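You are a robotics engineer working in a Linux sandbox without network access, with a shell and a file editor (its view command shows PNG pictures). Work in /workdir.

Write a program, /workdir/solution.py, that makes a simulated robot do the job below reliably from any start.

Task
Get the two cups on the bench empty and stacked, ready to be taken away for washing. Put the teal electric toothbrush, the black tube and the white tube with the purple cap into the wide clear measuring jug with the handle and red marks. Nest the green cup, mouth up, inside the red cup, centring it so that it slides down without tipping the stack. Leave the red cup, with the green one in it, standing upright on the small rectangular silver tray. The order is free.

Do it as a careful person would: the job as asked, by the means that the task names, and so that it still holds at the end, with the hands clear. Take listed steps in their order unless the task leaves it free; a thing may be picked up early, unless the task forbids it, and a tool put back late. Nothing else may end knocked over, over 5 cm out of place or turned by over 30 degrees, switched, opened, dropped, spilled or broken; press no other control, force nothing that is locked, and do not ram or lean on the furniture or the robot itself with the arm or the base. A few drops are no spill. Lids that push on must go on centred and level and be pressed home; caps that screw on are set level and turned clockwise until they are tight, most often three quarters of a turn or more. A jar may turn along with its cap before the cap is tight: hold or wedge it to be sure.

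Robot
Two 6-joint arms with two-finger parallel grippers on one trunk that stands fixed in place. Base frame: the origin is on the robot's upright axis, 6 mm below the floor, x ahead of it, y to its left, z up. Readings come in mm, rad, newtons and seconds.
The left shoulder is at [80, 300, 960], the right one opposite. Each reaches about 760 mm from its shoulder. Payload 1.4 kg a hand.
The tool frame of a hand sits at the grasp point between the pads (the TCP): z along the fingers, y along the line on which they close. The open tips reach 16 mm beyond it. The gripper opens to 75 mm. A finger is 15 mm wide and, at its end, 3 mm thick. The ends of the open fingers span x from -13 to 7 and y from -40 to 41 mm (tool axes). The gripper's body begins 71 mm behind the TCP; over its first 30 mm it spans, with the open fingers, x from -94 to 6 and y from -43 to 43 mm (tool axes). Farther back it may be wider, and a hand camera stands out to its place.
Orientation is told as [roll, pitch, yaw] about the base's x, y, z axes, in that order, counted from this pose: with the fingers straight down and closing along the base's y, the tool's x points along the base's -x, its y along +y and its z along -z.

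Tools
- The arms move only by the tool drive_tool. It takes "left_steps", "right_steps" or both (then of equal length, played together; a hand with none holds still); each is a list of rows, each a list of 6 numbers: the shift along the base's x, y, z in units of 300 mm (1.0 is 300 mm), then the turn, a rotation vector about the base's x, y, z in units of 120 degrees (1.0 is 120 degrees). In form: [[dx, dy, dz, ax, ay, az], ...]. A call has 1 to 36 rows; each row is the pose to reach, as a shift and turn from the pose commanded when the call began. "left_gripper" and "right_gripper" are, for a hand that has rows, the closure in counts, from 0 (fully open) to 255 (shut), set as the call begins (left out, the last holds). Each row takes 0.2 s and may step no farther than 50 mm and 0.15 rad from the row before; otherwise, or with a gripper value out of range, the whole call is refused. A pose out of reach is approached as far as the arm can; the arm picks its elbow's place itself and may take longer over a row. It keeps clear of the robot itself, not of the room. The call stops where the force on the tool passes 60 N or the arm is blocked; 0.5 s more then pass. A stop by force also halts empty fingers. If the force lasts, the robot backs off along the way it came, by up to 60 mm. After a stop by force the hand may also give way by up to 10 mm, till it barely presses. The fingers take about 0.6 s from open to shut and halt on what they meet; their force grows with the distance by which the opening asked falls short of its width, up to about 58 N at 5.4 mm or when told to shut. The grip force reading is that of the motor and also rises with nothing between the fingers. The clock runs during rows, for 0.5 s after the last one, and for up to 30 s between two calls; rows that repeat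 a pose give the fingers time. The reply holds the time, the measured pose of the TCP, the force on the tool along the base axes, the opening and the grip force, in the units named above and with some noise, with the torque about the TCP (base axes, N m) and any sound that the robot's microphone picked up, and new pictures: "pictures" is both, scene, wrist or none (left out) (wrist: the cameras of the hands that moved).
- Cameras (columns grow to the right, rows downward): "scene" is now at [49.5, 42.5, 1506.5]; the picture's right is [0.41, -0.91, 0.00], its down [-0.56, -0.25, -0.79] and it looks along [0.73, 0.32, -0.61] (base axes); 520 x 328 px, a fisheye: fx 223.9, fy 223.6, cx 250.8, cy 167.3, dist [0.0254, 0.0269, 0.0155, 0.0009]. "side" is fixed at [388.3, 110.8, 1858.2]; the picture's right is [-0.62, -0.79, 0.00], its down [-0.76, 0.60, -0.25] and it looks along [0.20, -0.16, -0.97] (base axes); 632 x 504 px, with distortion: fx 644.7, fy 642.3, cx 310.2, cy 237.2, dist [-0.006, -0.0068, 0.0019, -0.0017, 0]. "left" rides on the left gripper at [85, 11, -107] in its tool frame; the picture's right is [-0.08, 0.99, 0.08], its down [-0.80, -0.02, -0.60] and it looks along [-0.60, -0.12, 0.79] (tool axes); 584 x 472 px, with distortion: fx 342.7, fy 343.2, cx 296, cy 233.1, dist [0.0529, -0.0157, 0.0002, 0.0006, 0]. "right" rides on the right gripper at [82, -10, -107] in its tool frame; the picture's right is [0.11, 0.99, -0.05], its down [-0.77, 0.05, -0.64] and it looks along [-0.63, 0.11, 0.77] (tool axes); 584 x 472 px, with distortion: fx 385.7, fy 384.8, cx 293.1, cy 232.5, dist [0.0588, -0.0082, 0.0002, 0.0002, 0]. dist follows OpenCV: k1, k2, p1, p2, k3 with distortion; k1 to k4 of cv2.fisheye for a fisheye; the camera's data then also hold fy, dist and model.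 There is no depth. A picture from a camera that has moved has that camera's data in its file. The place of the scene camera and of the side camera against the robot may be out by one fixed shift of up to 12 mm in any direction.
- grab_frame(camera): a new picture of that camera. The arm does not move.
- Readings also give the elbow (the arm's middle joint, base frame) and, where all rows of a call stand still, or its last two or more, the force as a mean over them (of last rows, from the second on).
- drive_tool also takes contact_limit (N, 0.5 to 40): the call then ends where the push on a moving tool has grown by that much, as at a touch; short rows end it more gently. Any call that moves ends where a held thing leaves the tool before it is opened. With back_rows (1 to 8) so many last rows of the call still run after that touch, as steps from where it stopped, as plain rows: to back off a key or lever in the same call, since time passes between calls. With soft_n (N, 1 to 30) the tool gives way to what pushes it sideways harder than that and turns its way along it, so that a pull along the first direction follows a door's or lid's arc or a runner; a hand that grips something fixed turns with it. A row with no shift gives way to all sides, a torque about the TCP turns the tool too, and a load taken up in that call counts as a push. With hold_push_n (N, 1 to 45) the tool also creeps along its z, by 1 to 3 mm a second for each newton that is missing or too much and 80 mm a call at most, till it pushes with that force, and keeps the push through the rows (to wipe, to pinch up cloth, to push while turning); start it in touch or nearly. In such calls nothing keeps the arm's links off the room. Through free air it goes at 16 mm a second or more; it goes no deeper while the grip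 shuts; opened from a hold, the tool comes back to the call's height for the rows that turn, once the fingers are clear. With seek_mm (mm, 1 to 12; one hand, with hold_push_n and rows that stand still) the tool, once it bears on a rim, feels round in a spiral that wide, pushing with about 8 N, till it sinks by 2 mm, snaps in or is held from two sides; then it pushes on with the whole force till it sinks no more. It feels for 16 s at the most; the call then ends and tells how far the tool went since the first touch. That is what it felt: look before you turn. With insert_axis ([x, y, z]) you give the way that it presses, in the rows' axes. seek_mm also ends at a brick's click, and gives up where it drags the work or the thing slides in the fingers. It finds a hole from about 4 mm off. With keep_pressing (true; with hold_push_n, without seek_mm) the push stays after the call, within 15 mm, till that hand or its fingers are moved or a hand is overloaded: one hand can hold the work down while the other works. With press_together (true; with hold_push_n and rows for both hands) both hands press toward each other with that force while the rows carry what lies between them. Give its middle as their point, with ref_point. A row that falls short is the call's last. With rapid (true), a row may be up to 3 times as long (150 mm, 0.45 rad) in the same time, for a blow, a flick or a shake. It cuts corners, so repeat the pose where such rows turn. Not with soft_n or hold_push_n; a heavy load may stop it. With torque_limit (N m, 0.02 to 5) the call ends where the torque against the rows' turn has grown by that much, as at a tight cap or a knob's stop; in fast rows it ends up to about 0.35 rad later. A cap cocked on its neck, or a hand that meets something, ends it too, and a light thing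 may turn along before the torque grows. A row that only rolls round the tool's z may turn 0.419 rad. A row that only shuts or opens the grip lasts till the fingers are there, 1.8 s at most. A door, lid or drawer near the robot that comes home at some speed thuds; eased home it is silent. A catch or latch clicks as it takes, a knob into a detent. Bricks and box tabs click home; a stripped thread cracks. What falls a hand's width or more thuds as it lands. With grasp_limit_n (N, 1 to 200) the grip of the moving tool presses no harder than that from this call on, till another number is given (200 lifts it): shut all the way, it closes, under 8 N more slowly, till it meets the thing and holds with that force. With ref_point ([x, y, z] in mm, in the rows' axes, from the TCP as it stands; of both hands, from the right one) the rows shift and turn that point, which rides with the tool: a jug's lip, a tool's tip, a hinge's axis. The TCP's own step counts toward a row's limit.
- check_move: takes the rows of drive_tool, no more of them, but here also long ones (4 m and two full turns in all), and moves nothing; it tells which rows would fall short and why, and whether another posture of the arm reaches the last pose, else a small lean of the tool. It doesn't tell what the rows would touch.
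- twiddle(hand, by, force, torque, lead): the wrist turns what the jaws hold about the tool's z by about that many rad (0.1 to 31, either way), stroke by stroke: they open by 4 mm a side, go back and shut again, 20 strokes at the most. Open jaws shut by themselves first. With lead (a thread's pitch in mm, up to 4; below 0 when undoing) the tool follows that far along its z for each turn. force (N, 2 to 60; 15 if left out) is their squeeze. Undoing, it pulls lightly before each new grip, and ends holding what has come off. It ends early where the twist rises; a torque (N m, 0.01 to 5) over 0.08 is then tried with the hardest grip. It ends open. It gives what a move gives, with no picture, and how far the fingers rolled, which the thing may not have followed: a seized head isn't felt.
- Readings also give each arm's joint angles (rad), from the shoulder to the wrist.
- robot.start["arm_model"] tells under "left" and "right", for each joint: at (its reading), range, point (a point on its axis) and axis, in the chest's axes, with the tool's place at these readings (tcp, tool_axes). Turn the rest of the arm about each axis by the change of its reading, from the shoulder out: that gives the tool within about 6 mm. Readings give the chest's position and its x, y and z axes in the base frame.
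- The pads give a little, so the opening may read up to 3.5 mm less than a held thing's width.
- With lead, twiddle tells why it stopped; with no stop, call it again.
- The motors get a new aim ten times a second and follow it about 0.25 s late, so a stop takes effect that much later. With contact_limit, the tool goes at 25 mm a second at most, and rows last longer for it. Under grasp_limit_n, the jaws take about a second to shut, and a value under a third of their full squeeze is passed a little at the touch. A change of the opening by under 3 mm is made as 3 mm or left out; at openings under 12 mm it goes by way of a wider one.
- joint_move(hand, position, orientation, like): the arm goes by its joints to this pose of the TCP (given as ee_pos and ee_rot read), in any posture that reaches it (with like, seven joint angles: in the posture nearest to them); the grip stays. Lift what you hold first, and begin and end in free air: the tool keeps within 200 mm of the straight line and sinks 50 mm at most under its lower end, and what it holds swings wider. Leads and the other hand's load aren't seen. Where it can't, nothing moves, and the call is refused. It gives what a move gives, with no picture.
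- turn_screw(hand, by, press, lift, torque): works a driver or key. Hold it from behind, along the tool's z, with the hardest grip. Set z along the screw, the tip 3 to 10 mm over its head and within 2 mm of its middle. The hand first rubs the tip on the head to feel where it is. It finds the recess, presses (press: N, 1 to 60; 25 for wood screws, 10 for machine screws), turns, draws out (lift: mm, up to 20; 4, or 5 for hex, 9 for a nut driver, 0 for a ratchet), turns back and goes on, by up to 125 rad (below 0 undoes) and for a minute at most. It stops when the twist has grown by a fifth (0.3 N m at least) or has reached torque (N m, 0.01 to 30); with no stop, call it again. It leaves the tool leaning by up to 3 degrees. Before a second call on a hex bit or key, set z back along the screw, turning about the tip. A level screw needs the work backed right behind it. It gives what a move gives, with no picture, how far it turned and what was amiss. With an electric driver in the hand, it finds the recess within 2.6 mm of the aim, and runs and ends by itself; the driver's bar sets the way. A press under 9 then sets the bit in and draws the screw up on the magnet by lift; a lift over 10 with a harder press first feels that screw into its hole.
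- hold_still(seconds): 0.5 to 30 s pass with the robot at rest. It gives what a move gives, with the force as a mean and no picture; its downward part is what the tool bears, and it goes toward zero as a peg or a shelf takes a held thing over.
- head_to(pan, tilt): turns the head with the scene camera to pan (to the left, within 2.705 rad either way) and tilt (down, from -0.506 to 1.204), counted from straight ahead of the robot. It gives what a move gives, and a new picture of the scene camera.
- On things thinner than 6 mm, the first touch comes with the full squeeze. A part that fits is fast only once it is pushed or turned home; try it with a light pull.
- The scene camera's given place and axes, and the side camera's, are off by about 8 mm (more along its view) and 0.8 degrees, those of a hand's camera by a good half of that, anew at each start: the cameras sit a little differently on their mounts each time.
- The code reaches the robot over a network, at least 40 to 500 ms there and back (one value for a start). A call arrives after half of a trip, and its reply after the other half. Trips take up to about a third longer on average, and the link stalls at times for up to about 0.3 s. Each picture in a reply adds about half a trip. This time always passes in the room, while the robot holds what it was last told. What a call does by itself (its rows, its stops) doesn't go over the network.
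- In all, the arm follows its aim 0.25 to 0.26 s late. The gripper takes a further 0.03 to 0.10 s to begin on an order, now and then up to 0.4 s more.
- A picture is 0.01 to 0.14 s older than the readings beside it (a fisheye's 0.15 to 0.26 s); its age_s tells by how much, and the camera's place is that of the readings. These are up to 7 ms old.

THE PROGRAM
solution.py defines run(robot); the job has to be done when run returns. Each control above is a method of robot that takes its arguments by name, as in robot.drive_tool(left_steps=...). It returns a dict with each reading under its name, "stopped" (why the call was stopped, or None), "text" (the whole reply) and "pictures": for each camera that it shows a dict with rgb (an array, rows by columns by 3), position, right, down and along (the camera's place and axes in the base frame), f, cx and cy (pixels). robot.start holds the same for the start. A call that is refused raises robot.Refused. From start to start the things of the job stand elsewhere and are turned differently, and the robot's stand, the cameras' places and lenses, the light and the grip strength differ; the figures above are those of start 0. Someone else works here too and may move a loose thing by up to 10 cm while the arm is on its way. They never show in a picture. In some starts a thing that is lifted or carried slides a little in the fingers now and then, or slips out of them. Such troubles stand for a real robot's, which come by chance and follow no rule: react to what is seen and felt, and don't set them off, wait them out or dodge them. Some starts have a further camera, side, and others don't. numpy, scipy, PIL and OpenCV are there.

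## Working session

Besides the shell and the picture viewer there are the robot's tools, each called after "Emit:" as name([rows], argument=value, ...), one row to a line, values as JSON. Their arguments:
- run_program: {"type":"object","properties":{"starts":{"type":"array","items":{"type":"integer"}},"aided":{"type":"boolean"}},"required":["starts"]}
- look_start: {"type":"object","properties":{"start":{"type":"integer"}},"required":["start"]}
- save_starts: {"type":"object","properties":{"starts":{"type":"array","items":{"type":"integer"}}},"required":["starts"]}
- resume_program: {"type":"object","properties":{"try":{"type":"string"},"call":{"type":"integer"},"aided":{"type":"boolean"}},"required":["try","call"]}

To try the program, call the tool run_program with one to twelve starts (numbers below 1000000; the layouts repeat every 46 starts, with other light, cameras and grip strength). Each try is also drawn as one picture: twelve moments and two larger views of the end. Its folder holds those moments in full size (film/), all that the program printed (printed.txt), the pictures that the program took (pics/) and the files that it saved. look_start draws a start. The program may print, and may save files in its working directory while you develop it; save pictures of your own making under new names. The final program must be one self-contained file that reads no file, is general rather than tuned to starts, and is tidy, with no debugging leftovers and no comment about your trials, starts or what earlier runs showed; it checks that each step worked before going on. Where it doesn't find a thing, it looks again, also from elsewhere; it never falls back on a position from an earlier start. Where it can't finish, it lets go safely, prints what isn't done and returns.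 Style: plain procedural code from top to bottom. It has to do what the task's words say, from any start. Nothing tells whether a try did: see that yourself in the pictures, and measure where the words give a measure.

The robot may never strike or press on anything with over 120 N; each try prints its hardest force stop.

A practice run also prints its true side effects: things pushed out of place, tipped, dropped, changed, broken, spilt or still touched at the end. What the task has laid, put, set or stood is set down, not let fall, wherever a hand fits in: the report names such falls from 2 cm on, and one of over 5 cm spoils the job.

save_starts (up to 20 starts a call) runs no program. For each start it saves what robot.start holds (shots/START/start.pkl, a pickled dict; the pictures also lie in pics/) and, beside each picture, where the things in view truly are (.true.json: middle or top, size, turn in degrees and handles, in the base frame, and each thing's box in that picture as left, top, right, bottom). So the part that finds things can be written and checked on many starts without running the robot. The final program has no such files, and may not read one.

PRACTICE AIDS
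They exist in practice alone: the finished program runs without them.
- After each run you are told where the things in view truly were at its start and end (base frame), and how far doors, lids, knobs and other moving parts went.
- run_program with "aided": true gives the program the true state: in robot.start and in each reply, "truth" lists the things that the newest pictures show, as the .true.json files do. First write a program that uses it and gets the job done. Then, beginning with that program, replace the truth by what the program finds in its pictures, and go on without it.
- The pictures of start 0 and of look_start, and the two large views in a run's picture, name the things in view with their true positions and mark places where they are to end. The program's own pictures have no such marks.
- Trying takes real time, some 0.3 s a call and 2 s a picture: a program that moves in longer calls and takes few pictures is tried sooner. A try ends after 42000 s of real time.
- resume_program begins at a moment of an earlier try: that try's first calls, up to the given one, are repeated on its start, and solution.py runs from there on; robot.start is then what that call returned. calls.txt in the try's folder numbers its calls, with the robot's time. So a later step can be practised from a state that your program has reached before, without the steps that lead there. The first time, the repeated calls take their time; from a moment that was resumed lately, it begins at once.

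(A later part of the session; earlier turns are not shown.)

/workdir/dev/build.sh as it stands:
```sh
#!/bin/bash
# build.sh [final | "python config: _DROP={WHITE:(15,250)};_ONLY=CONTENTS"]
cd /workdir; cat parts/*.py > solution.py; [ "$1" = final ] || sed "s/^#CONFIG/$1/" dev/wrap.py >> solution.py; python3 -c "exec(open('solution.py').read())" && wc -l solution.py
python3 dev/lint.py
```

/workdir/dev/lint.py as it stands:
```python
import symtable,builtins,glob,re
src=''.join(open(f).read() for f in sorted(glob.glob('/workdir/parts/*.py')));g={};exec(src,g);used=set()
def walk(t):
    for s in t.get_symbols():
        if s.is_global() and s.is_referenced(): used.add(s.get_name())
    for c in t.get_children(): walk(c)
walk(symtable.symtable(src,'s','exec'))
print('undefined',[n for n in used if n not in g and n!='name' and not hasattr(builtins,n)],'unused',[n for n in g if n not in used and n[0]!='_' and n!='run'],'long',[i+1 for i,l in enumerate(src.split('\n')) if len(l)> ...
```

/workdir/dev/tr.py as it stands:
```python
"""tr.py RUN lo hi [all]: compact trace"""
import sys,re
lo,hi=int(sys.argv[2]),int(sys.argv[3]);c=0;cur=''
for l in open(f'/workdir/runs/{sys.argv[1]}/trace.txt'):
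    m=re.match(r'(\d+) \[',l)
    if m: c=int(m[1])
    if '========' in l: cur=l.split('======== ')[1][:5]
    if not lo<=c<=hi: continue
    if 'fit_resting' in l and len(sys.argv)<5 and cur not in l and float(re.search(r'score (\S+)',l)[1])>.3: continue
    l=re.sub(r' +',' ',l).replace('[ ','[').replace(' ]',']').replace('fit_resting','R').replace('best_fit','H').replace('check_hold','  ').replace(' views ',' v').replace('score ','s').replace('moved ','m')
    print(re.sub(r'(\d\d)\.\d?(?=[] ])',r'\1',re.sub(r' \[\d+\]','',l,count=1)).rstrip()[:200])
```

```bash
cd /workdir && python dev/tr.py 055_start114 66 112 all 2>&1 | cut -c1-200 | tail -40; echo; python dev/tr.py 055_start103 100 140 all 2>&1 | cut -c1-200 | tail -40
```

```text
68 R white [692 -121 885] tilt 0.0 err [0.9 -0.2 0.1] ttilt 0 dyaw -1 s0.43 m1.3 v2
68 R jug [668 -257 897] tilt 0.0 err [0.2 0.6 2.8] ttilt 0 s0.38 m2.2 v2
70 set_fingers right 0 -> 46 F 5.5
73 H white [691 -120 920] tilt 0.5 err [-0.2 0.7 4.9] ttilt 0 dyaw 1 s0.51 m4.7 v2
73    False gap 46 hold [0.8 0.3 117] h-90 p55
75 R jug [668 -255 896] tilt 0.0 err [-0.5 2.2 1.5] ttilt 0 s0.40 m0.9 v1
81 H white [662 -252 1045] tilt 13 err [1.1 1.4 0.1] ttilt 13 dyaw -0 s0.55 m6.4 v3
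81    True gap 46 hold [0. -0.7 117] h-90 p58
81 R jug [668 -255 897] tilt 0.0 err [-0.1 2.5 2.2] ttilt 0 s0.43 m0.5 v3
81 R jug [668 -255 895] tilt 0.0 err [-0.2 2.2 0.8] ttilt 0 s0.43 m5.9 v3
88 H white [658 -254 1038] tilt 10 err [0.7 2.4 -1.2] ttilt 10 dyaw -0 s0.51 m14 v2
88    True gap 46 hold [0.1 -1.6 118] h-90 p64
88 R jug [669 -255 897] tilt 0.0 err [0.7 2.5 2.4] ttilt 0 s0.37 m0.8 v2
Trouble: the white tube doesn't go in @89
91 R jug [668 -256 897] tilt 0.0 err [-0.6 1.8 2.] ttilt 0 s0.41 m0.9 v1
96 H white [658 -254 1043] tilt 10 err [1.1 1.7 0.8] ttilt 11 dyaw 0 s0.53 m13 v3
96    True gap 46 hold [-0.2 -2.6 117] h-90 p70
96 R jug [668 -255 896] tilt 0.0 err [-0.5 2.3 1.9] ttilt 0 s0.43 m0.5 v3
96 R jug [668 -256 895] tilt 0.0 err [0.2 1. 0.1] ttilt 0 s0.43 m1.6 v3
102 H white [659 -253 1039] tilt 10 err [1.5 2. 0.7] ttilt 11 dyaw 1 s0.53 m13 v2
102    True gap 46 hold [-0.3 -2.5 117] h-91 p77
102 R jug [668 -255 896] tilt 0.0 err [-0.1 2.8 1.8] ttilt 0 s0.41 m0.6 v2
106 H white [658 -255 1039] tilt 11 err [0.7 2. -0.6] ttilt 11 dyaw 0 s0.53 m14 v2
106    True gap 46 hold [-0.3 -4.2 119] h-91 p83
106 R jug [668 -254 897] tilt 0.0 err [-0.3 3. 2.1] ttilt 0 s0.40 m0.7 v2
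109 H white [672 -254 996] tilt 10 err [1.4 2. -0.8] ttilt 10 dyaw 0 s0.56 m0.2 v2
109    False gap 46 hold [-0.3 -4.2 119] h-91 p83
109 R jug [668 -254 897] tilt 0.0 err [-0.6 2.8 2.1] ttilt 0 s0.41 m0.5 v2
112 H white [681 -253 917] tilt 1.0 err [-0.1 2.8 -2.1] ttilt 0 dyaw -0 s0.32 m2.9 v2
112    False gap 46 hold [-0.3 -4.2 119] h-91 p83
112 R jug [667 -255 895] tilt 0.0 err [-0.8 1.9 0.9] ttilt 0 s0.44 m1.1 v2

101 set_fingers right 0 -> 45 F 3.8
106 H white [539 -142 902] tilt 1.3 err [-0.8 1.8 3.4] ttilt 1 dyaw 2 s0.32 m1.6 v2
106    False gap 45 hold [2.2 0.6 118] h-82 p50
108 R jug [667 -175 887] tilt 0.0 err [-3.2 -0.2 0.9] ttilt 0 s0.47 m1.2 v1
115 H white [655 -175 1038] tilt 8.7 err [-0.3 0. 0.9] ttilt 9 dyaw -1 s0.55 m18 v3
115    True gap 45 hold [1.2 -0.6 118] h-78 p58
115 R tooth [551 41 922] tilt 0.0 err [-0.6 0.6 0.1] ttilt 0 s0.62 m1.0 v3
115 R jug [666 -175 886] tilt 0.0 err [-3.6 0.1 0.2] ttilt 0 s0.50 m1.7 v3
115 R jug [666 -175 884] tilt 0.0 err [-3.9 -0.2 -1.3] ttilt 0 s0.50 m8.1 v3
121 H white [655 -178 1028] tilt 9.0 err [-0.4 0.7 1.] ttilt 10 dyaw -2 s0.56 m17 v2
121    True gap 45 hold [1. -1.2 118] h-77 p67
121 R jug [666 -174 885] tilt 0.0 err [-3.8 0.7 -0.7] ttilt 0 s0.46 m1.0 v2
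Trouble: the white tube doesn't go in @122
125 R jug [667 -175 886] tilt 0.0 err [-3. -0. 0.5] ttilt 0 s0.46 m0.7 v1
130 H white [660 -177 1035] tilt 14 err [1.1 0.4 1.] ttilt 15 dyaw -2 s0.54 m5.9 v3
130    True gap 45 hold [1. -1.8 119] h-76 p69
130 R jug [667 -174 886] tilt 0.0 err [-2.9 0.7 0.4] ttilt 0 s0.48 m1.0 v3
130 R jug [667 -175 885] tilt 0.0 err [-2.5 0.4 -0.7] ttilt 0 s0.48 m6.0 v3
139 settle right miss [1. -1.7 0.7] [-0. -0.2 -0.4] lead [-0. -0.2 -0.3 -0.8 0. 0.] F [3.1, 1.6, 0.0]
```

```bash
cd /workdir && cat parts/1_head.py parts/3_pictures.py
```

```text
"""Put the toothbrush and both tubes into the jug, then stack the two cups on the tray.

The hand cameras first survey the bench. That calibrates both arms and locates the things, by fitting
their outlines to the pictures. Then one arm moves a thing at a time while the other arm watches.

Lengths are in mm. A pose is a 4 x 4 matrix in the base frame; a thing's origin is the middle of its foot.
"""
import itertools
from collections import Counter

import cv2
import numpy as np
from scipy.sparse.csgraph import dijkstra
from scipy.spatial import Delaunay, KDTree
from scipy.spatial.transform import Rotation

# ---------------------------------------------------------------- the robot

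HANDS = {"left": 1, "right": -1}
OTHER = {"left": "right", "right": "left"}
UPPER_ARM, FOREARM, WRIST_LINK, ELBOW_ZERO = 264.0, 252.3, 74.0, 0.24
WRIST_TO_TCP = np.array([44.0, 0.0, 166.4])
JOINT_LOW = np.array([-2.0, -1.5, 0.45, -1.535, -1.535, -2.055])
JOINT_HIGH = np.array([2.0, 2.0, 2.9, 1.535, 1.535, 2.055])
# How far the command has to lead each joint against friction, going back and going forth; and against a load.
LEAD = np.radians([[-0.18, -0.8, -0.5, -0.3, -0.28, -0.28], [0.2, 0.5, 0.4, 0.38, 0.3, 0.3]])
LOAD_LEAD = np.radians([0, -0.45, -0.35, -1.1, 0, 0])
BACKLASH = np.radians([0.14, 0.03, 0.01, 0.02, 0.045, 0.03])  # how far each link trails its motor
JOINT_LEVER = np.array([550, 500, 400, 300, 250, 250])  # how far the hand or its load goes per rad
MOST_CORRECTION = 0.15  # by which the robot's own calibration corrects any joint
# The usual errors of the six joints; then, each as a turn and a shift, of the camera's mount and the arm's base.
ERROR_SPREAD = np.array([0.015, 0.008, 0.008, 0.04, 0.035, 0.04, 0.005, 0.005, 0.006, 0.4, 0.3, 0.4,
                         0.0016, 0.001, 0, 0.5, 1, 1.4])
LEAST_MATCHES, LEAST_MEETING = 12, 400  # features in a pair of pictures, and in a good calibration
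PAST_FINGERS = 0.22  # how far off a hand camera's axis its view is clear of the fingers
EMPTY_GAP, FULL_GAP, PAD_GIVE = 1.0, 75.0, 3.0
ARM_RADIUS, TRUNK_RADIUS, ARMS_APART = 52.0, 130.0, 42.0

# Poses of the left hand (x, y, z, heading, pitch from straight down, roll); the right hand mirrors them.
RAISED = (310, 300, 990, 0, 0, 0)
HOME = (365, 290, 1085, -25, 25, 0)
SURVEY = [(320, 380, 1000, 10, 50, 50), (330, 450, 1040, -40, 55, -50), (490, 400, 1200, -35, 58, 68),
          (582, 370, 1137, -22, 45, 61), HOME, (430, 100, 1160, -80, 57, -85), (330, 20, 1000, -30, 55, -85),
          (310, 60, 1010, 25, 52, 0), (350, 80, 1050, 5, 22, 10), (390, 70, 1110, -15, 37, 85)]

# Convex pieces of a finger, as corners (x, z, thickness) in the tool frame.
FINGER = [[(4, 16, 3), (-6, 16, 3), (5, -5, 5), (-23, -5, 5)],
          [(5, -5, 5), (-23, -5, 5), (5, -54, 22), (-70, -54, 22)],
          [(5, -53, 24), (-92, -53, 24), (5, -67, 24), (-92, -67, 24)]]
# The two straight edges of an open finger that the hand's own camera sees against the room.
FINGER_EDGES = np.array([[(-9, 37.5, 12), (-34.2, 37.5, -25)], [(5, 46.7, -12), (5, 61.2, -48)]])

# ---------------------------------------------------------------- the things

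BRUSH, BLACK, WHITE = "toothbrush", "black tube", "white tube"
RED, GREEN, JUG, HANDLE, TRAY = "red cup", "green cup", "jug", "jug handle", "tray"
CONTENTS, TUBES, CUPS, CLEAR = (WHITE, BRUSH, BLACK), (WHITE, BLACK), (RED, GREEN), (JUG, HANDLE, TRAY)
CONTAINERS = (GREEN, RED, JUG, TRAY)
THINGS = (RED, GREEN, BLACK, BRUSH, WHITE, JUG, TRAY)
SEATS = {WHITE: JUG, BRUSH: JUG, BLACK: JUG, RED: TRAY, GREEN: RED}  # what goes where, in the order of the work
SURE = {RED: 0.25, GREEN: 0.21, BLACK: 0.25, BRUSH: 0.25, WHITE: 0.25, JUG: 0.33, TRAY: 0.38}  # least score of a fit
COLOURS = ["red", "green", "teal", "black", "white", "purple"]

# Cross-sections from the foot up: height, half length, half width, colour above that height.
SECTIONS = {
    GREEN: [(0, 28, 28, "green"), (2, 29, 29, "green"), (85, 34.3, 34.3, None)],
    RED: [(0, 34.5, 34.5, "red"), (2, 35.6, 35.6, "red"), (95, 38.4, 38.4, None)],
    BRUSH: [(0, 14.5, 14.5, "teal"), (108, 14.2, 14.2, "teal"), (134, 8.7, 8.7, "teal"), (141, 4, 4, "teal"),
            (193, 3.3, 3.3, "white"), (198, 6, 6, "white"), (207, 5, 5, None)],
    BLACK: [(0, 19, 19, "black"), (25, 20, 20, "black"), (80, 21.8, 16, "black"), (190, 28.6, 0.9, None)],
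    WHITE: [(0, 16, 16, "purple"), (17, 17, 17, "white"), (40, 18, 16.8, "white"), (70, 20.2, 13.4, "white"),
            (100, 22.5, 7.8, "white"), (126, 24.3, 1.5, None)],
    JUG: [(0, 49.3, 49.3, None), (145, 57, 57, None)],
    HANDLE: [(30, 5, 9, None), (120, 5, 9, None)],
    TRAY: [(0, 75, 43.5, None), (12.5, 73, 44, None)],
}
HANDLE_REACH, BRUSH_HEAD, BRISTLES = 94.5, 193.0, 4.0
WALL = {GREEN: 3.0, RED: 3.0, JUG: 5.0, TRAY: 3.0}
FLOOR = {GREEN: 5.0, RED: 5.0, JUG: 5.0, TRAY: 6.0}
CLUTTER = 0.27  # how much of a jug's walls chance edges may seem to show
SEARCH_AREA, CELL = (420, 820, -520, 460), 2.5
BENCH_HEIGHTS = range(780, 870, 10)

# Height, heading and cost of each grip. A tube's thin end would be crushed by its faces, so it is taken by its edges.
GRIPS = {WHITE: [(110, 90, 0), (117, 90, 1), (60, 0, 0), (76, 0, 1), (90, 0, 4)],
         BLACK: [(155, 90, 0), (175, 90, 0.5), (135, 0, 0), (158, 0, 0.5)],
         BRUSH: [(153, 0, 0), (163, 0, 0), (178, 0, 0)]}
BITE = {WHITE: 0.0, BLACK: 4.0, BRUSH: 0.0}  # how far the TCP goes past the thing's axis
PINCH_DEPTH = {RED: 18.0, GREEN: 12.0}  # how far the fingers reach below a cup's rim
GRIP_FORCE = {WHITE: 6, BLACK: 20, BRUSH: 25, RED: 35, GREEN: 35}
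FACE_FORCE = 2  # on the faces of the white tube, which dent more easily than its edges
MOST_GIVE = 0.11  # the share of its width by which a thing may give in the grip
GRASP_SPARE, RELEASE_SPARE = 22.0, 9.0  # how much wider than the thing the fingers open
OVER_RIM = {WHITE: 20, BLACK: 26, BRUSH: 26, RED: 24, GREEN: 32}  # how high a thing is carried over a rim
FALLS = {WHITE: range(0, 31, 5), GREEN: range(12, 36, 2)}  # what may be left to slide where the fingers don't fit in
SEATED = {RED: 20.0, GREEN: 8.0}  # how far above its seat a cup may seem to be
MOST_LODGED = 70.0  # how far above the jug's floor a thing may be left on top of the others
STOP_COST = 4.0  # of setting a thing down on its way, to take it anew
PATIENCE = 10  # failed steps after which a thing is given up
FAR = 50  # gaps beyond this all count alike

UP = np.array([0.0, 0.0, 1.0])

arms = {}  # per hand: its readings, its commanded pose, its calibration and what it holds
poses = {}  # per thing: where it was last seen
unsure = set()  # the things that have to be sought anew
troubles = Counter()  # per thing: how often a step with it has failed
false_alarms = Counter()  # per thing: how often, since the last grasp, it was missed and then found in its place
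room = {}  # the height of the bench, and how far it is known to extend


class Trouble(Exception):
    """A step did not work."""


# ---------------------------------------------------------------- poses

def shift(offset):
    offset = np.asarray(offset, float)
    pose = np.tile(np.eye(4), offset.shape[:-1] + (1, 1))
    pose[..., :3, 3] = offset
    return pose


def turn(axis, angle):
    i, j = {"x": (1, 2), "y": (2, 0), "z": (0, 1)}[axis]
    pose = np.tile(np.eye(4), np.shape(angle) + (1, 1))
    pose[..., i, i] = pose[..., j, j] = np.cos(angle)
    pose[..., j, i] = np.sin(angle)
    pose[..., i, j] = -np.sin(angle)
    return pose


def apply(pose, points):
    return points @ np.swapaxes(pose[..., :3, :3], -1, -2) + pose[..., None, :3, 3]


def nudged(pose, step):
    """The pose turned about its own origin by step[:3] and shifted by step[3:], in base axes."""
    moved = shift(pose[:3, 3] + step[3:6])
    moved[:3, :3] = Rotation.from_rotvec(step[:3]).as_matrix() @ pose[:3, :3]
    return moved


def step_between(start, end):
    return np.r_[Rotation.from_matrix(end[:3, :3] @ start[:3, :3].T).as_rotvec(), end[:3, 3] - start[:3, 3]]


def norm(vectors):
    return np.linalg.norm(vectors, axis=-1)


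def unit(vectors):
    return vectors / (norm(vectors)[..., None] + 1e-9)


def distance(pose, other):
    return norm(pose[..., :3, 3] - other[..., :3, 3])


def on_axis(pose, z):
    """The point at this height on a thing's axis, or those at several."""
    return pose[:3, 3] + np.multiply.outer(z, pose[:3, 2])


def tilt(pose):
    return np.degrees(np.arccos(np.clip(pose[..., 2, 2], -1, 1)))


def pointing(heading, pitch, roll=0.0):
    """A tool attitude, from angles in degrees."""
    return turn("z", np.radians(heading)) @ turn("y", np.pi - np.radians(pitch)) @ turn("z", np.radians(roll))


# ---------------------------------------------------------------- kinematics

def chain(hand, joints):
    """Shoulder, elbow, end of the forearm and wrist centre, and the pose of the tool."""
    q = np.moveaxis(joints, -1, 0)
    out = np.stack([np.cos(q[0]), np.sin(q[0]), 0 * q[0]], -1)
    points = [[60, 300 * HANDS[hand], 960] + 20 * out]
    slopes = [q[1], q[1] + q[2] - ELBOW_ZERO, q[1] + q[2] + q[3]]
    for length, slope in zip((UPPER_ARM, FOREARM, WRIST_LINK), slopes):
        slope = np.asarray(slope)[..., None]
        points.append(points[-1] + length * (np.sin(slope) * out + np.cos(slope) * [0, 0, 1]))
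    attitude = turn("z", q[0]) @ turn("y", slopes[2]) @ turn("x", q[4]) @ turn("z", q[5])
    return np.stack(points, -2), shift(points[-1]) @ attitude @ shift(WRIST_TO_TCP)


def forward(hand, joints):
    return chain(hand, joints)[1]


def inverse(hand, pose):
    """Joints for a tool pose. Out of reach, the elbow comes out straighter than its limit."""
    wrist = (pose @ shift(-WRIST_TO_TCP))[..., :3, 3] - [60, 300 * HANDS[hand], 960]
    heading = np.arctan2(wrist[..., 1], wrist[..., 0])
    local = turn("z", -heading) @ pose
    slope = np.arctan2(local[..., 0, 2], local[..., 2, 2]) % (2 * np.pi)
    out = np.hypot(wrist[..., 0], wrist[..., 1]) - 20 - WRIST_LINK * np.sin(slope)
    up = wrist[..., 2] - WRIST_LINK * np.cos(slope)
    bend = np.arccos(np.clip((out ** 2 + up ** 2 - UPPER_ARM ** 2 - FOREARM ** 2) / (2 * UPPER_ARM * FOREARM), -1, 1))
    shoulder = np.arctan2(out, up) - np.arctan2(FOREARM * np.sin(bend), UPPER_ARM + FOREARM * np.cos(bend))
    return np.stack([heading, shoulder, bend + ELBOW_ZERO, slope - shoulder - bend - ELBOW_ZERO,
                     -np.arcsin(np.clip(local[..., 1, 2], -1, 1)), np.arctan2(local[..., 1, 0], local[..., 1, 1])], -1)


def joint_room(joints):
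    """The least angle to a joint's limit; 150 mm of spare reach count as one rad."""
    bends = np.cos((JOINT_LOW[2] - ELBOW_ZERO) / 2) - np.cos((joints[..., 2] - ELBOW_ZERO) / 2)
    return np.minimum(np.minimum(joints - JOINT_LOW, JOINT_HIGH - joints).min(-1), (UPPER_ARM + FOREARM) * bends / 150)


def joint_error(hand, joints):
    """The calibrated offsets of the joints, and their sag under the arm's own weight."""
    slope = joints[..., 1:4].sum(-1)
    sag = np.zeros(joints.shape)
    sag[..., 1] = 0.45 + 0.17 * np.sin(joints[..., 1])
    sag[..., 2] = 0.9 - 0.23 * joints[..., 2]
    sag[..., 3] = 0.43 * np.sin(slope) - 0.25 * joints[..., 3]
    sag[..., 4] = 0.5 * np.cos(slope) * np.sin(joints[..., 4])
    return arms[hand]["errors"][:6] + np.radians(sag)


def base_pose(hand, errors):
    """The robot's own calibration acts like a move of the arm's base that puts the TCP right round its rest pose."""
    rest = shift([400, 300 * HANDS[hand], 890])
    corners = box(*[(-70, 70)] * 3)
    joints = inverse(hand, rest @ shift(corners) @ pointing(0, 0))
    reached = forward(hand, joints + joint_error(hand, joints))[:, :3, 3]
    correction = Rotation.align_vectors(corners, reached - reached.mean(0))[0].as_rotvec()
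    return nudged(rest, errors + [*correction, 0, 0, 0]) @ shift(-reached.mean(0))


def set_errors(hand, errors):
    arms[hand]["errors"] = errors
    arms[hand]["base"] = base_pose(hand, errors[12:])


def true_joints(hand, joints, way=0):
    """The true joint angles at these readings; way is the direction in which each joint moved last.

    The move of the base is made by the joints, in proportion to a small one, and falls short when the arm is stretched.
    """
    joints = joints + joint_error(hand, joints) - BACKLASH * way
    small_move = np.eye(4) + (arms[hand]["base"] - np.eye(4)) / 1000
    correction = 1000 * (inverse(hand, small_move @ forward(hand, joints)) - joints)
    return joints + correction / np.maximum(np.abs(correction).max(-1, keepdims=True) / MOST_CORRECTION, 1)


def tool_at(hand, joints, way=0):
    return forward(hand, true_joints(hand, joints, way))


def tool_now(hand):
    return tool_at(hand, arms[hand]["joints"], arms[hand]["way"])


def joints_for(hand, pose, rounds=4):
    """The readings at which the tool truly has this pose."""
    joints = wanted = inverse(hand, pose)
    for _ in range(rounds):
        joints = joints + wanted - true_joints(hand, joints)
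    return joints


def posture(hand, named):
    x, y, z, heading, pitch, roll = named
    side = HANDS[hand]
    return inverse(hand, shift([x, side * y, z]) @ pointing(side * heading, pitch, side * roll))


# ---------------------------------------------------------------- pictures

def make_view(hand, picture):
    """A hand camera's picture, with the state of both arms when it was taken."""
    told = shift(picture["position"])
    told[:3, :3] = Rotation.from_matrix(np.array([picture[k] for k in ("right", "down", "along")]).T).as_matrix()
    return {"hand": hand, "rgb": np.ascontiguousarray(picture["rgb"], np.uint8),
            "lens": np.array([[picture["f"], 0, picture["cx"]], [0, picture.get("fy", picture["f"]), picture["cy"]],
                              [0, 0, 1]], float),
            "dist": np.array(picture.get("dist", np.zeros(5)), float),
            "mount": np.linalg.inv(forward(hand, arms[hand]["joints"])) @ told,
            "way": arms[hand]["way"], "arms": {h: (arm["joints"], arm["gap"]) for h, arm in arms.items()}}


def camera_mount(view):
    """The true pose of a view's camera in the tool frame."""
    arm = arms[view["hand"]]
    return nudged(np.eye(4), arm["errors"][6:12]) @ shift(arm["camera_offset"]) @ view["mount"]


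def camera_pose(view):
    hand = view["hand"]
    return tool_at(hand, view["arms"][hand][0], view["way"]) @ camera_mount(view)


def project(view, points):
    """Pixels and depths of points in the base frame."""
    x, y, depth = np.moveaxis((points - view["pose"][:3, 3]) @ view["pose"][:3, :3], -1, 0)
    x, y = x / np.maximum(depth, 5), y / np.maximum(depth, 5)
    k1, k2, p1, p2, k3 = view["dist"]
    r2 = np.minimum(x * x + y * y, 2)
    radial = 1 + r2 * (k1 + r2 * (k2 + r2 * k3)) + 2 * (p1 * y + p2 * x)
    (fx, _, cx), (_, fy, cy), _ = view["lens"]
    return np.stack([cx + fx * (x * radial + p2 * r2), cy + fy * (y * radial + p1 * r2)], -1), depth


def sample(image, pixels):
    """Image values at a two-dimensional array of pixels; zero outside the image."""
    return cv2.remap(image, pixels.astype(np.float32), None, cv2.INTER_LINEAR)


def draw_depth(view, depth_map, pieces):
    """The depth map with these convex pieces drawn in, each at its least depth."""
    drawn = np.full(depth_map.shape, 1e4, np.float32)
    for pixels, depth in sorted((project(view, piece) for piece in pieces), key=lambda shown: -shown[1].min()):
        if depth.min() > 10:
            hull = cv2.convexHull(np.int32(pixels.round()))
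            cv2.fillConvexPoly(drawn, hull, depth.min())
            cv2.polylines(drawn, [hull], True, depth.min(), 3)
    return np.minimum(depth_map, drawn)


def cover(view, name):
    """Depth map of all that may hide the named thing: the arms and the other opaque things."""
    pieces = [apply(pose, np.r_[ring(other, low[0], 16), ring(other, high[0], 16)])
              for other, pose in poses.items() if other != name and other not in CLEAR
              for low, high in zip(SECTIONS[other], SECTIONS[other][1:])]
    return draw_depth(view, view["depth"], pieces)


def in_sight(depth_map, pixels, depth):
    rows, columns = depth_map.shape
    x, y = np.moveaxis(np.int32(pixels.round()), -1, 0)
    inside = (depth > 30) & (x > 2) & (y > 2) & (x < columns - 3) & (y < rows - 3)
    return inside & (depth < depth_map[y * inside, x * inside])


def ramp(value, low, high):
    return np.clip((value - low) / (high - low), 0, 1)


def white_balance(views):
    """Channel gains that make the brightest unclipped parts of these pictures grey."""
    pixels = np.concatenate([view["rgb"][::4, ::4].reshape(-1, 3) for view in views])
    pixels = pixels[pixels.max(1) < 250]
    white = pixels[pixels.min(1) >= np.percentile(pixels.min(1), 98)].mean(0)
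    return np.float32(white.mean() / white)


def develop(view):
    """Add to a view its colour maps and its edge map."""
    image = cv2.GaussianBlur(np.float32(view["rgb"]), (0, 0), 0.7) * arms[view["hand"]]["gains"]
    hue, saturation, value = cv2.split(cv2.cvtColor(image / 255, cv2.COLOR_RGB2HSV))

    def near(middle, width):
        return ramp(np.abs((hue - middle + 180) % 360 - 180), width + 5, width - 5)

    vivid = ramp(saturation, 0.15, 0.28) * ramp(saturation * value, 0.03, 0.07)
    view["colours"] = np.uint8(255 * np.stack([
        near(357, 17) * ramp(saturation, 0.5, 0.7) * vivid, near(105, 50) * vivid, near(187, 32) * vivid,
        ramp(value, 0.42, 0.26) * ramp(saturation * value, 0.18, 0.1),
        ramp(saturation, 0.3, 0.15) * ramp(value, 0.4, 0.55), near(300, 42) * vivid], -1))

    # Edge strength against its surroundings, with the edge's direction as a doubled angle.
    dx, dy = (cv2.Scharr(image, -1, *order, scale=1 / 32) for order in ((1, 0), (0, 1)))
    xx, xy, yy = (cv2.GaussianBlur((a * b).mean(2), (0, 0), 0.7) for a, b in ((dx, dx), (dx, dy), (dy, dy)))
    scale = cv2.dilate(xx + yy, np.ones((5, 5))) + 2 + 2 * np.percentile(xx + yy, 30)
    view["edges"] = np.stack([(xx - yy) / scale, 2 * xy / scale], -1).astype(np.float32)
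    return view


def situate(view):
    """Add to a view its camera's true pose and the depth map of the arms."""
    hand = view["hand"]
    view["pose"] = camera_pose(view)
    pieces = arm_pieces(hand, *view["arms"][hand])[:7] + arm_pieces(OTHER[hand], *view["arms"][OTHER[hand]])
    view["depth"] = draw_depth(view, np.full(view["rgb"].shape[:2], 1e4, np.float32), pieces)
    return view


def doubled(direction):
    """Cosine and sine of twice the angle of a direction, which is the same for its opposite."""
    x, y = np.moveaxis(unit(direction), -1, 0)
    return np.stack([x * x - y * y, 2 * x * y], -1)


def find_camera_offset(views):
    """How far a hand's camera sits from its told place, by the edges of the fingers, which stay put in its views."""
    edges = np.mean([view["edges"] for view in views], 0)
    ends = np.r_[FINGER_EDGES, FINGER_EDGES * [1, -1, 1]]
    points, offset = np.linspace(ends[:, 0], ends[:, 1], 30, axis=1), np.zeros(3)
    for blur, span in ((4, 18), (1.5, 3.5), (0.7, 0.7)):
        offsets = offset + box(*[np.linspace(-span, span, 17)] * 3)
        pixels = project({**views[0], "pose": views[0]["mount"]}, points - offsets[:, None, None])[0]
        along = doubled(np.gradient(pixels, axis=2)).reshape(len(offsets), -1, 2)
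        found = sample(cv2.GaussianBlur(edges, (0, 0), blur), pixels.reshape(along.shape))
        offset = offsets[(found * along).sum((1, 2)).argmin()]
    return offset


def match_features(views):
    """Features seen in two views: the numbers of both views, and both rays in their cameras' frames."""
    sift = cv2.SIFT_create(contrastThreshold=0.02, enable_precise_upscale=True)
    features = {}
    for k, view in enumerate(views):
        points, looks = sift.detectAndCompute(cv2.cvtColor(view["rgb"], cv2.COLOR_RGB2GRAY), None)
        if len(points) >= LEAST_MATCHES:
            flat = cv2.undistortPoints(np.array([[point.pt] for point in points]), view["lens"], view["dist"])[:, 0]
            features[k] = np.c_[flat, np.ones(len(flat))], np.sqrt(looks / looks.sum(1, keepdims=True))
    matches = [(np.zeros(0, int), np.zeros(0, int), np.zeros((0, 3)), np.zeros((0, 3)))]
    for i, j in itertools.combinations(features, 2):
        unlike = 1 - features[i][1] @ features[j][1].T
        best = unlike.argmin(1)
        first, second = np.partition(unlike, 1, 1)[:, :2].T
        a, b = features[i][0], features[j][0][best]
        mutual = unlike.min(0)[best] == first
        on_gripper = norm(a - b) < 0.006
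        good = np.flatnonzero(mutual & (first < 0.6 * second) & ~on_gripper)
        if len(good) >= LEAST_MATCHES:
            agree = cv2.findEssentialMat(a[good, :2], b[good, :2], np.eye(3), cv2.RANSAC, 0.999, 0.003, 200)[1]
            good = good[np.flatnonzero(agree)]
        if len(good) >= LEAST_MATCHES:
            matches.append((np.full(len(good), i), np.full(len(good), j), unit(a[good]), unit(b[good])))
    return [np.concatenate(column) for column in zip(*matches)]


def calibrate(views):
    """Find the errors of both arms at which the rays to the same features meet. Tells how many then do."""
    first, second, first_rays, second_rays = match_features(views)

    def misses(errors):
        for hand, own in zip(HANDS, errors.reshape(2, -1)):
            set_errors(hand, own * ERROR_SPREAD)
        cameras = np.array([camera_pose(view) for view in views])
        a = np.einsum("nij,nj->ni", cameras[first, :3, :3], first_rays)
        b = np.einsum("nij,nj->ni", cameras[second, :3, :3], second_rays)
        baseline = cameras[first, :3, 3] - cameras[second, :3, 3]
        plane = np.cross(a, baseline)
        return 1000 * (plane * b).sum(1) / (np.hypot(norm(plane), norm(np.cross(b, baseline))) + 1e-9)

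    guess = np.zeros(2 * len(ERROR_SPREAD))
    identity = np.eye(len(guess))
    for tolerance in (56, 34, 22, 14, 8, 5.5, 4, 3, 2):  # in mrad
        miss = misses(guess)
        slopes = np.array([(misses(guess + 1e-3 * axis) - miss) / 1e-3 for axis in identity])
        for _ in range(8):
            weighted = slopes / (tolerance ** 2 + miss ** 2) ** 1.5
            step = -np.linalg.solve(weighted @ slopes.T + identity, weighted @ miss + guess)
            guess, miss = guess + step, miss + step @ slopes
    return (np.abs(misses(guess)) < 3).sum()
```

```bash
cd /workdir && dev/build.sh final && grep -nE "truth|open\(|pickle|_LOG|time\.|start ?[0-9]" solution.py; awk 'length>120' solution.py | wc -l; md5sum solution.py; cp solution.py dev/final_v1.py
```

```text
1723 solution.py
undefined [] unused ['build_edges'] long []
1374:    """Views of the whole bench by the hands that are free, from higher up each time."""
0
a9314acc70ed560892abfb01de02824c  solution.py
```

```bash
cd /workdir && grep -n "build_edges" -r parts dev/*.py | head; cat dev/lint.py; cat parts/2_shapes.py parts/4_find.py
```

```text
parts/2_shapes.py:32:def build_edges(name):
parts/2_shapes.py:49:EDGES = {name: build_edges(name) for name in SECTIONS}
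dev/final_v1.py:304:def build_edges(name):
dev/final_v1.py:321:EDGES = {name: build_edges(name) for name in SECTIONS}
dev/shape2.py:4:    SECTIONS[n]=[(z,*half_axes(n,z),COLOURS[colour_at(n,z)] if z<height(n) else None) for z in zs]+[s for s in SECTIONS[n] if s[0]>zs[-1]];EDGES[n]=build_edges(n)
dev/shape2.py:33:        SECTIONS[n][:K]=[(z,round(float(l+d[0,k]),1),round(float(max(w+d[1,k],.4)),1),c) for k,(z,l,w,c) in enumerate(SECTIONS[n][:K])];EDGES[n]=build_edges(n)
import symtable,builtins,glob,re
src=''.join(open(f).read() for f in sorted(glob.glob('/workdir/parts/*.py')));g={};exec(src,g);used=set()
def walk(t):
    for s in t.get_symbols():
        if s.is_global() and s.is_referenced(): used.add(s.get_name())
    for c in t.get_children(): walk(c)
walk(symtable.symtable(src,'s','exec'))
print('undefined',[n for n in used if n not in g and n!='name' and not hasattr(builtins,n)],'unused',[n for n in g if n not in used and n[0]!='_' and n!='run'],'long',[i+1 for i,l in enumerate(src.split('\n')) if len(l)>120])
# ---------------------------------------------------------------- shapes

def height(name):
    return SECTIONS[name][-1][0]


def half_axes(name, z):
    heights, lengths, widths, _ = zip(*SECTIONS[name])
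    return np.interp(z, heights, lengths), np.interp(z, heights, widths)


def colour_at(name, z):
    """Index into COLOURS, or -1 for clear and shiny things."""
    colour = [section[3] for section in SECTIONS[name][:-1] if section[0] <= max(z, SECTIONS[name][0][0])][-1]
    return COLOURS.index(colour) if colour else -1


def ring(name, z, count=48):
    """Points round a thing's cross-section."""
    length, width = half_axes(name, z)
    angle = np.arange(count) * 2 * np.pi / count
    x, y = np.cos(angle), np.sin(angle)
    squareness = (np.abs(x) ** 16 + np.abs(y) ** 16) ** (1 / 16) if name == TRAY else 1
    return np.c_[length * x / squareness, width * y / squareness, np.full(count, z)]


def lowest(name, pose):
    """The height of a thing's lowest point at this pose, or at each of several."""
    return apply(pose, np.concatenate([ring(name, section[0], 16) for section in SECTIONS[name]]))[..., 2].min(-1)


def build_edges(name):
    """The edges of a thing's mesh: middle, vector, normals of the two faces, colour, and whether it always shows."""
    heights = [section[0] for section in SECTIONS[name]]
    levels = np.unique(np.concatenate([np.linspace(a, b, 2 + int((b - a) / 6)) for a, b in zip(heights, heights[1:])]))
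    rings = [ring(name, z) for z in levels]
    grid = np.array([rings[0] * [0, 0, 1]] + rings + [rings[-1] * [0, 0, 1]])
    ahead = np.roll(grid, -1, 1)
    faces = unit(np.cross(ahead[1:] - grid[:-1], grid[1:] - ahead[:-1]))
    upright = (grid[1:-2], grid[2:-1], faces[1:-1], np.roll(faces, 1, 1)[1:-1])
    level = (grid[1:-1], ahead[1:-1], faces[:-1], faces[1:])
    start, end, face, other = (np.concatenate(pair).reshape(-1, 3) for pair in zip(upright, level))
    middle = (start + end) / 2
    return {"middle": middle, "vector": end - start, "face": face, "other": other,
            "colour": np.array([colour_at(name, z) for z in middle[:, 2]]),
            "always": middle[:, 2] == {JUG: heights[0], TRAY: heights[-1]}.get(name, -1)}


EDGES = {name: build_edges(name) for name in SECTIONS}


def outline(name, pose, eye):
    """A thing's outline as seen from the eye: points, outward normals, tangents and colours."""
    edges = EDGES[name]
    sight = edges["middle"] - (eye - pose[:3, 3]) @ pose[:3, :3]
    shown = edges["always"] | ((sight * edges["face"]).sum(1) * (sight * edges["other"]).sum(1) < 0)
    normals = unit(np.cross(sight[shown], edges["vector"][shown]))
    normals *= np.sign((normals * (edges["face"] + edges["other"])[shown]).sum(1))[:, None]
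    return (apply(pose, edges["middle"][shown]), normals @ pose[:3, :3].T,
            edges["vector"][shown] @ pose[:3, :3].T, edges["colour"][shown])


def box(xs, ys, zs):
    return np.array(list(itertools.product(xs, ys, zs)), float)


def hand_pieces(*gaps):
    """Convex pieces in the tool frame: the fingers over these gaps, the plate, the motors, a stalk and its camera."""
    fingers = [np.array([(x, side * y, z) for x, z, thick in piece for y in (min(gaps) / 2, max(gaps) / 2 + thick)])
               for piece in FINGER for side in (1, -1)]
    return fingers + [box((-94, 6), (-44, 44), (-85, -66)), box((-85, -17), (-31, 31), (-195, -85)),
                      box((-17, 70), (-10, 10), (-124, -112)), box((60, 91), (-22, 22), (-131, -101))]


def arm_pieces(hand, joints, gap):
    """Convex pieces of the whole arm in the base frame."""
    points, tool = chain(hand, true_joints(hand, joints))
    ball = 45 * unit(box((-1, 0, 1), (-1, 0, 1), (-1, 0, 1)))
    return [apply(tool, piece) for piece in hand_pieces(gap)] + [np.r_[a + ball, b + ball]
                                                                 for a, b in zip(points, points[1:])]


def gap_to(name, pose, points):
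    """Distance from points to a thing's material, below zero within it."""
    x, y, z = np.moveaxis((points - pose[:3, 3]) @ pose[:3, :3], -1, 0)
    length, width = half_axes(name, z)
    if name == TRAY:
        side = np.maximum(np.abs(x) - length, np.abs(y) - width)
    elif name == HANDLE:
        side, z = np.maximum(np.abs(x + 18) - 24, np.abs(y) - 12), z - 15
    else:
        side = np.hypot(np.maximum(np.abs(x) - (length - width), 0), y) - width
    if name == BRUSH:  # its bristles may point any way
        side = side - BRISTLES * ramp(z, BRUSH_HEAD - 4, BRUSH_HEAD)
    ends = np.maximum(z - height(name), -z)
    gap = np.where((side > 0) & (ends > 0), np.hypot(side, ends), np.maximum(side, ends))
    if name in FLOOR:
        gap = np.maximum(gap, np.minimum(-side - WALL[name], z - FLOOR[name]))
    return gap


# ---------------------------------------------------------------- finding things

def measure_outline(name, pose, view, depth_map, reach, swell=0.0):
    """Seek the true edge across each visible outline point, about reach mm either way.

    Gives the points, their normals, the mm to the edge, its weight, and the visible and the matching length.
    """
    points, normals, tangents, colours = outline(name, pose, view["pose"][:3, 3])
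    points = points + swell * normals
    (pixels, outward, along), depths = project(view, np.array([points, points + normals, points + tangents]))
    seen = in_sight(depth_map, pixels, depths[0])
    if seen.sum() < 6:
        return None
    outward, along, pixels, colours = (outward - pixels)[seen], (along - pixels)[seen], pixels[seen], colours[seen]
    pixel = 1 / np.median(norm(outward))
    reach = max(reach, 1.3 * pixel)
    offsets = np.linspace(-2.5, 2.5, 2 * int(3.5 * reach / pixel) + 1) * reach
    line = pixels[:, None] + offsets[:, None] * outward[:, None]
    strength = np.maximum(-(sample(view["edges"], line) * doubled(along)[:, None]).sum(-1), 0)
    if colours[0] >= 0:
        beside = 2.5 * unit(outward)[:, None]
        within, beyond = (sample(view["colours"], line + side * beside)[np.arange(len(line)), :, colours] / 255
                          for side in (-1, 1))
        strength *= np.sqrt((0.1 + 0.9 * within) * (1 - 0.7 * beyond))
    belief = strength ** 3 * np.exp(-0.5 * (offsets / reach) ** 2) + 1e-6
    offset = belief @ offsets / belief.sum(1)
    variance = belief @ offsets ** 2 / belief.sum(1) - offset ** 2
    length = norm(along) * pixel
    weight = np.minimum(length / 6, 1) * ramp(belief.max(1), 0, 0.3) / (variance + pixel ** 2)
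    on_edge = strength[:, np.abs(offsets) <= pixel].max(1)
    return points[seen], normals[seen], offset, weight, length.sum(), length @ on_edge


def fit(name, start, views, freedom, reach=6.0):
    """Fit a thing's outline to the views. Each row of freedom is a step that it may well have taken from the start.

    Each view may be off by a small shift of its own, and its blur may swell the thing. Gives the pose and a score.
    """
    views = [view for view in views if measure_outline(name, start, view, view["depth"], 0)]
    depth_maps = [cover(view, name) for view in views]
    count = len(freedom)
    state = np.zeros(count + 4 * len(views))
    for stage in (1, 0.8, 0.6, 0.45, 0.3, 0.2, 0.1, 0):
        pose = nudged(start, state[:count] @ freedom)
        matrix, vector, visible, matching = np.eye(len(state)), -state, 0, 0
        for k, (view, depth_map) in enumerate(zip(views, depth_maps)):
            own, away = slice(count + 4 * k, count + 4 * k + 4), distance(view["pose"], start)
            slack = np.array([0.3 + away / 400] * 3 + [0.15 + away / 500])
            *own_shift, swell = slack * state[own]
            found = measure_outline(name, shift(own_shift) @ pose, view, depth_map, stage * reach, swell)
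            if found:
                points, normals, offset, weight, length, matched = found
                slopes = np.zeros((len(points), len(state)))
                slopes[:, :count] = np.c_[np.cross(points - pose[:3, 3], normals), normals] @ freedom.T
                slopes[:, own] = slack * np.c_[normals, np.ones(len(points))]
                matrix += slopes.T * weight @ slopes
                vector += slopes.T * weight @ offset
                visible, matching = visible + length, matching + matched
        state += np.linalg.solve(matrix, vector)
    return nudged(start, state[:count] @ freedom), matching / (visible + 40)


def resting_freedom(name, slide, lean=0.0, rise=1.5):
    """The freedom of a thing that is not held, from mm and degrees."""
    return np.diag([*np.radians([lean, lean, 2 * slide * (name in (*TUBES, TRAY))]), slide, slide, rise])


def held_freedom(pose, tool):
    """The freedom of a thing between the fingers: above all, it may swing about their pads and slide down."""
    turns = np.r_[np.radians([[2], [8], [2]]) * tool[:3, :3].T, [0.08 * pose[:3, 2]]]
    return np.r_[np.c_[turns, np.cross(turns, pose[:3, 3] - tool[:3, 3])], np.diag([0, 0, 0, 2, 2, 5])[3:]]


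def slice_evidence(views, depth_maps, grid):
    """Over a level grid of points: the mean colour maps and the mean edge, turned into the grid's plane."""
    total, count = np.zeros(grid.shape[:2] + (len(COLOURS) + 2,), np.float32), np.ones(grid.shape[:2])
    for view, depth_map in zip(views, depth_maps):
        pixels, depth = project(view, grid)
        seen = in_sight(depth_map, pixels, depth)
        edge = sample(cv2.GaussianBlur(view["edges"], (0, 0), 1), pixels)[seen]
        angle = np.arctan2(edge[:, 1], edge[:, 0]) / 2
        normal = np.c_[np.cos(angle), np.sin(angle)]
        normal = np.stack([(np.gradient(pixels, axis=k)[seen] * normal).sum(1) for k in (0, 1)], -1)
        total[seen] += np.c_[sample(view["colours"], pixels)[seen] / 255, norm(edge)[:, None] * doubled(normal)]
        count += seen
    return total / np.float32(count[..., None])


def probes(name, attitude):
    """Points of a thing so turned, each with the evidence expected there: its colours, and edges on its top."""
    channels = np.eye(len(COLOURS) + 2)
    found = []
    if tilt(attitude) < 1 and name != BRUSH:
        rim = apply(attitude, ring(name, height(name), 32))
        edges = -doubled((np.roll(rim, 1, 0) - np.roll(rim, -1, 0))[:, :2]) @ channels[-2:]
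        found += list(zip(rim, edges / len(rim)))
    if name not in CLEAR:
        across = attitude[:3, 1]
        sides = [across, -across, np.cross(across, UP), np.cross(UP, across)][:4 if tilt(attitude) < 45 else 2]
        for z, side in itertools.product(np.array([0.07, 0.35, 0.6, 0.9]) * height(name), sides):
            colour, (length, width) = channels[colour_at(name, z)], half_axes(name, z)
            found.append((on_axis(attitude, z) + 0.7 * width * side, colour / 16))
            found.append((on_axis(attitude, z) + (length + 12) * side, -colour / 24))
    return found


def level_grid(area, z, border=0):
    """Points over an area at this height, with so many more round it."""
    xs, ys = (low + CELL * np.arange(-border, (high - low) // CELL + border) for low, high in (area[:2], area[2:]))
    return np.stack(np.meshgrid(xs, ys, [z], indexing="ij"), -1)[:, :, 0]


def probe_scores(name, views, attitudes, area):
    """For each attitude and each place in the area, how well the views bear out a thing's probes."""
    border = 90 if tilt(attitudes[0]) > 1 else 36
    depth_maps = [cover(view, name) for view in views]
    slices = {}
    scores = np.zeros((len(attitudes), *level_grid(area, 0).shape[:2]), np.float32)
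    for score, attitude in zip(scores, attitudes):
        for point, expected in probes(name, attitude):
            z = round(point[2])
            if z not in slices:
                slices[z] = np.moveaxis(slice_evidence(views, depth_maps, level_grid(area, z, border)), -1, 0).copy()
            i, j = border + np.int32(np.round(point[:2] / CELL))
            for k in np.flatnonzero(expected):
                score += expected[k] * slices[z][k, i:i + score.shape[0], j:j + score.shape[1]]
    return scores


def wall_scores(views, feet):
    """For a grid of places, how plainly the views show the two sides of a jug that stands there."""
    levels = np.linspace(8, height(JUG) - 10, 8)[:, None, None, None]
    total, count = np.zeros(feet.shape[:2]), 1.0 + len(views)
    for view, side in itertools.product(views, (1, -1)):
        across = side * unit(np.cross(feet - view["pose"][:3, 3], UP))
        pixels, depth = project(view, feet + levels * UP + half_axes(JUG, levels)[0] * across)
        seen = in_sight(cover(view, JUG), pixels, depth)
        edges = np.array([sample(view["edges"], level) for level in pixels])
        total += (seen * np.maximum(-(edges * doubled(pixels[-1] - pixels[0])).sum(-1), 0)).sum(0)
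        count = count + seen.sum(0)
    return total / count


def search(name, views, attitudes, area, count=4):
    """The likeliest poses of a thing in the area, with one of these attitudes (which include its height)."""
    places = level_grid(area, 0)
    if name == JUG:
        scores = np.array([wall_scores(views, places + attitude[:3, 3]) for attitude in attitudes]) - CLUTTER
    else:
        scores = probe_scores(name, views, attitudes, area)
    found = []
    for _ in range(count):
        k, i, j = np.unravel_index(scores.argmax(), scores.shape)
        found.append((scores[k, i, j], shift(places[i, j]) @ attitudes[k]))
        scores[:, max(i - 5, 0):i + 6, max(j - 5, 0):j + 6] = -1
    return [pose for score, pose in found if score >= 0.6 * found[0][0]]


def standing(name, z):
    """The attitudes in which a thing can stand at this height."""
    step = {TRAY: 4, BLACK: 15, WHITE: 15}.get(name, 180)
    return shift([0, 0, z]) @ turn("z", np.radians(np.arange(0, 180, step)))


def leaning(z):
    """The attitudes in which a thing at this height can lean on a rim."""
    headings = turn("z", np.radians(np.arange(0, 360, 20)))
    return np.concatenate([shift(z * UP) @ headings @ turn("y", np.radians(lean)) for lean in (12, 22, 32)])


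def lying(name):
    """The attitudes in which a thing can lie on the bench."""
    headings = turn("z", np.radians(np.arange(0, 360, 7.5)))
    return shift((room["bench"] + SECTIONS[name][1][1]) * UP) @ headings @ turn("y", np.pi / 2)


def best_fit(name, starts, views, freedom):
    return max((fit(name, start, views, freedom) for start in starts), key=lambda result: result[1], default=(None, 0))


def green_rise(views):
    """How far the green cup stands above its seat in the red one, or None unless views from above show it in there.

    Along upright lines through the cups' far walls, the green begins within the red cup's mouth and ends at its rim.
    """
    rises = np.arange(-9, 70)
    rim = apply(poses[RED], ring(GREEN, height(GREEN), 36) + FLOOR[RED] * UP)
    found = []
    for view in views:
        sight = unit(rim.mean(0) - view["pose"][:3, 3])
        pixels, depth = project(view, rim[np.argsort(rim @ sight)[-7:], None] + rises[:, None] * UP)
        seen = in_sight(view["depth"], pixels, depth)[:, rises < 25].all(1) & (sight[2] < -0.2)
        for green in sample(view["colours"], pixels)[seen, :, colour_at(GREEN, 0)] > 100:
            end = np.cumsum(green - 0.8 * np.maximum.accumulate(green)).argmax()
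            found.append(rises[end] if green[rises < 0].any() else np.inf)
    return max(np.median(found), 0) if found and np.isfinite(np.median(found)) else None


def green_sticks(views):
    """Whether the green cup has stuck short of its seat. Failing views from above, its wall shows over the red rim."""
    rise = green_rise(views)
    if rise is not None:
        return rise >= SEATED[GREEN]
    wall = apply(poses[RED], np.array([ring(GREEN, height(RED) + above, 36) for above in range(11)]))
    found = []
    for view in views:
        pixels, depth = project(view, wall[:, np.argsort(unit(wall[0] - view["pose"][:3, 3])[:, 2])[-9:]])
        green = sample(view["colours"], pixels)[..., colour_at(GREEN, 0)] > 100
        found += list(green.sum(0)[in_sight(view["depth"], pixels, depth).all(0)] > 3)
    return sum(found) > 0.6 * len(found)


def find_handle(views):
    """The pose of the jug's handle: where, round the jug, its outline matches best."""
    depth_maps = [cover(view, HANDLE) for view in views]

    def score(pose):
        found = [measure_outline(HANDLE, pose, view, depth_map, 0) for view, depth_map in zip(views, depth_maps)]
        return sum(one[5] for one in found if one) / (200 + sum(one[4] for one in found if one))

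    return max(poses[JUG] @ turn("z", np.radians(np.arange(0, 360, 1.5))) @ shift([HANDLE_REACH, 0, 0]), key=score)
```

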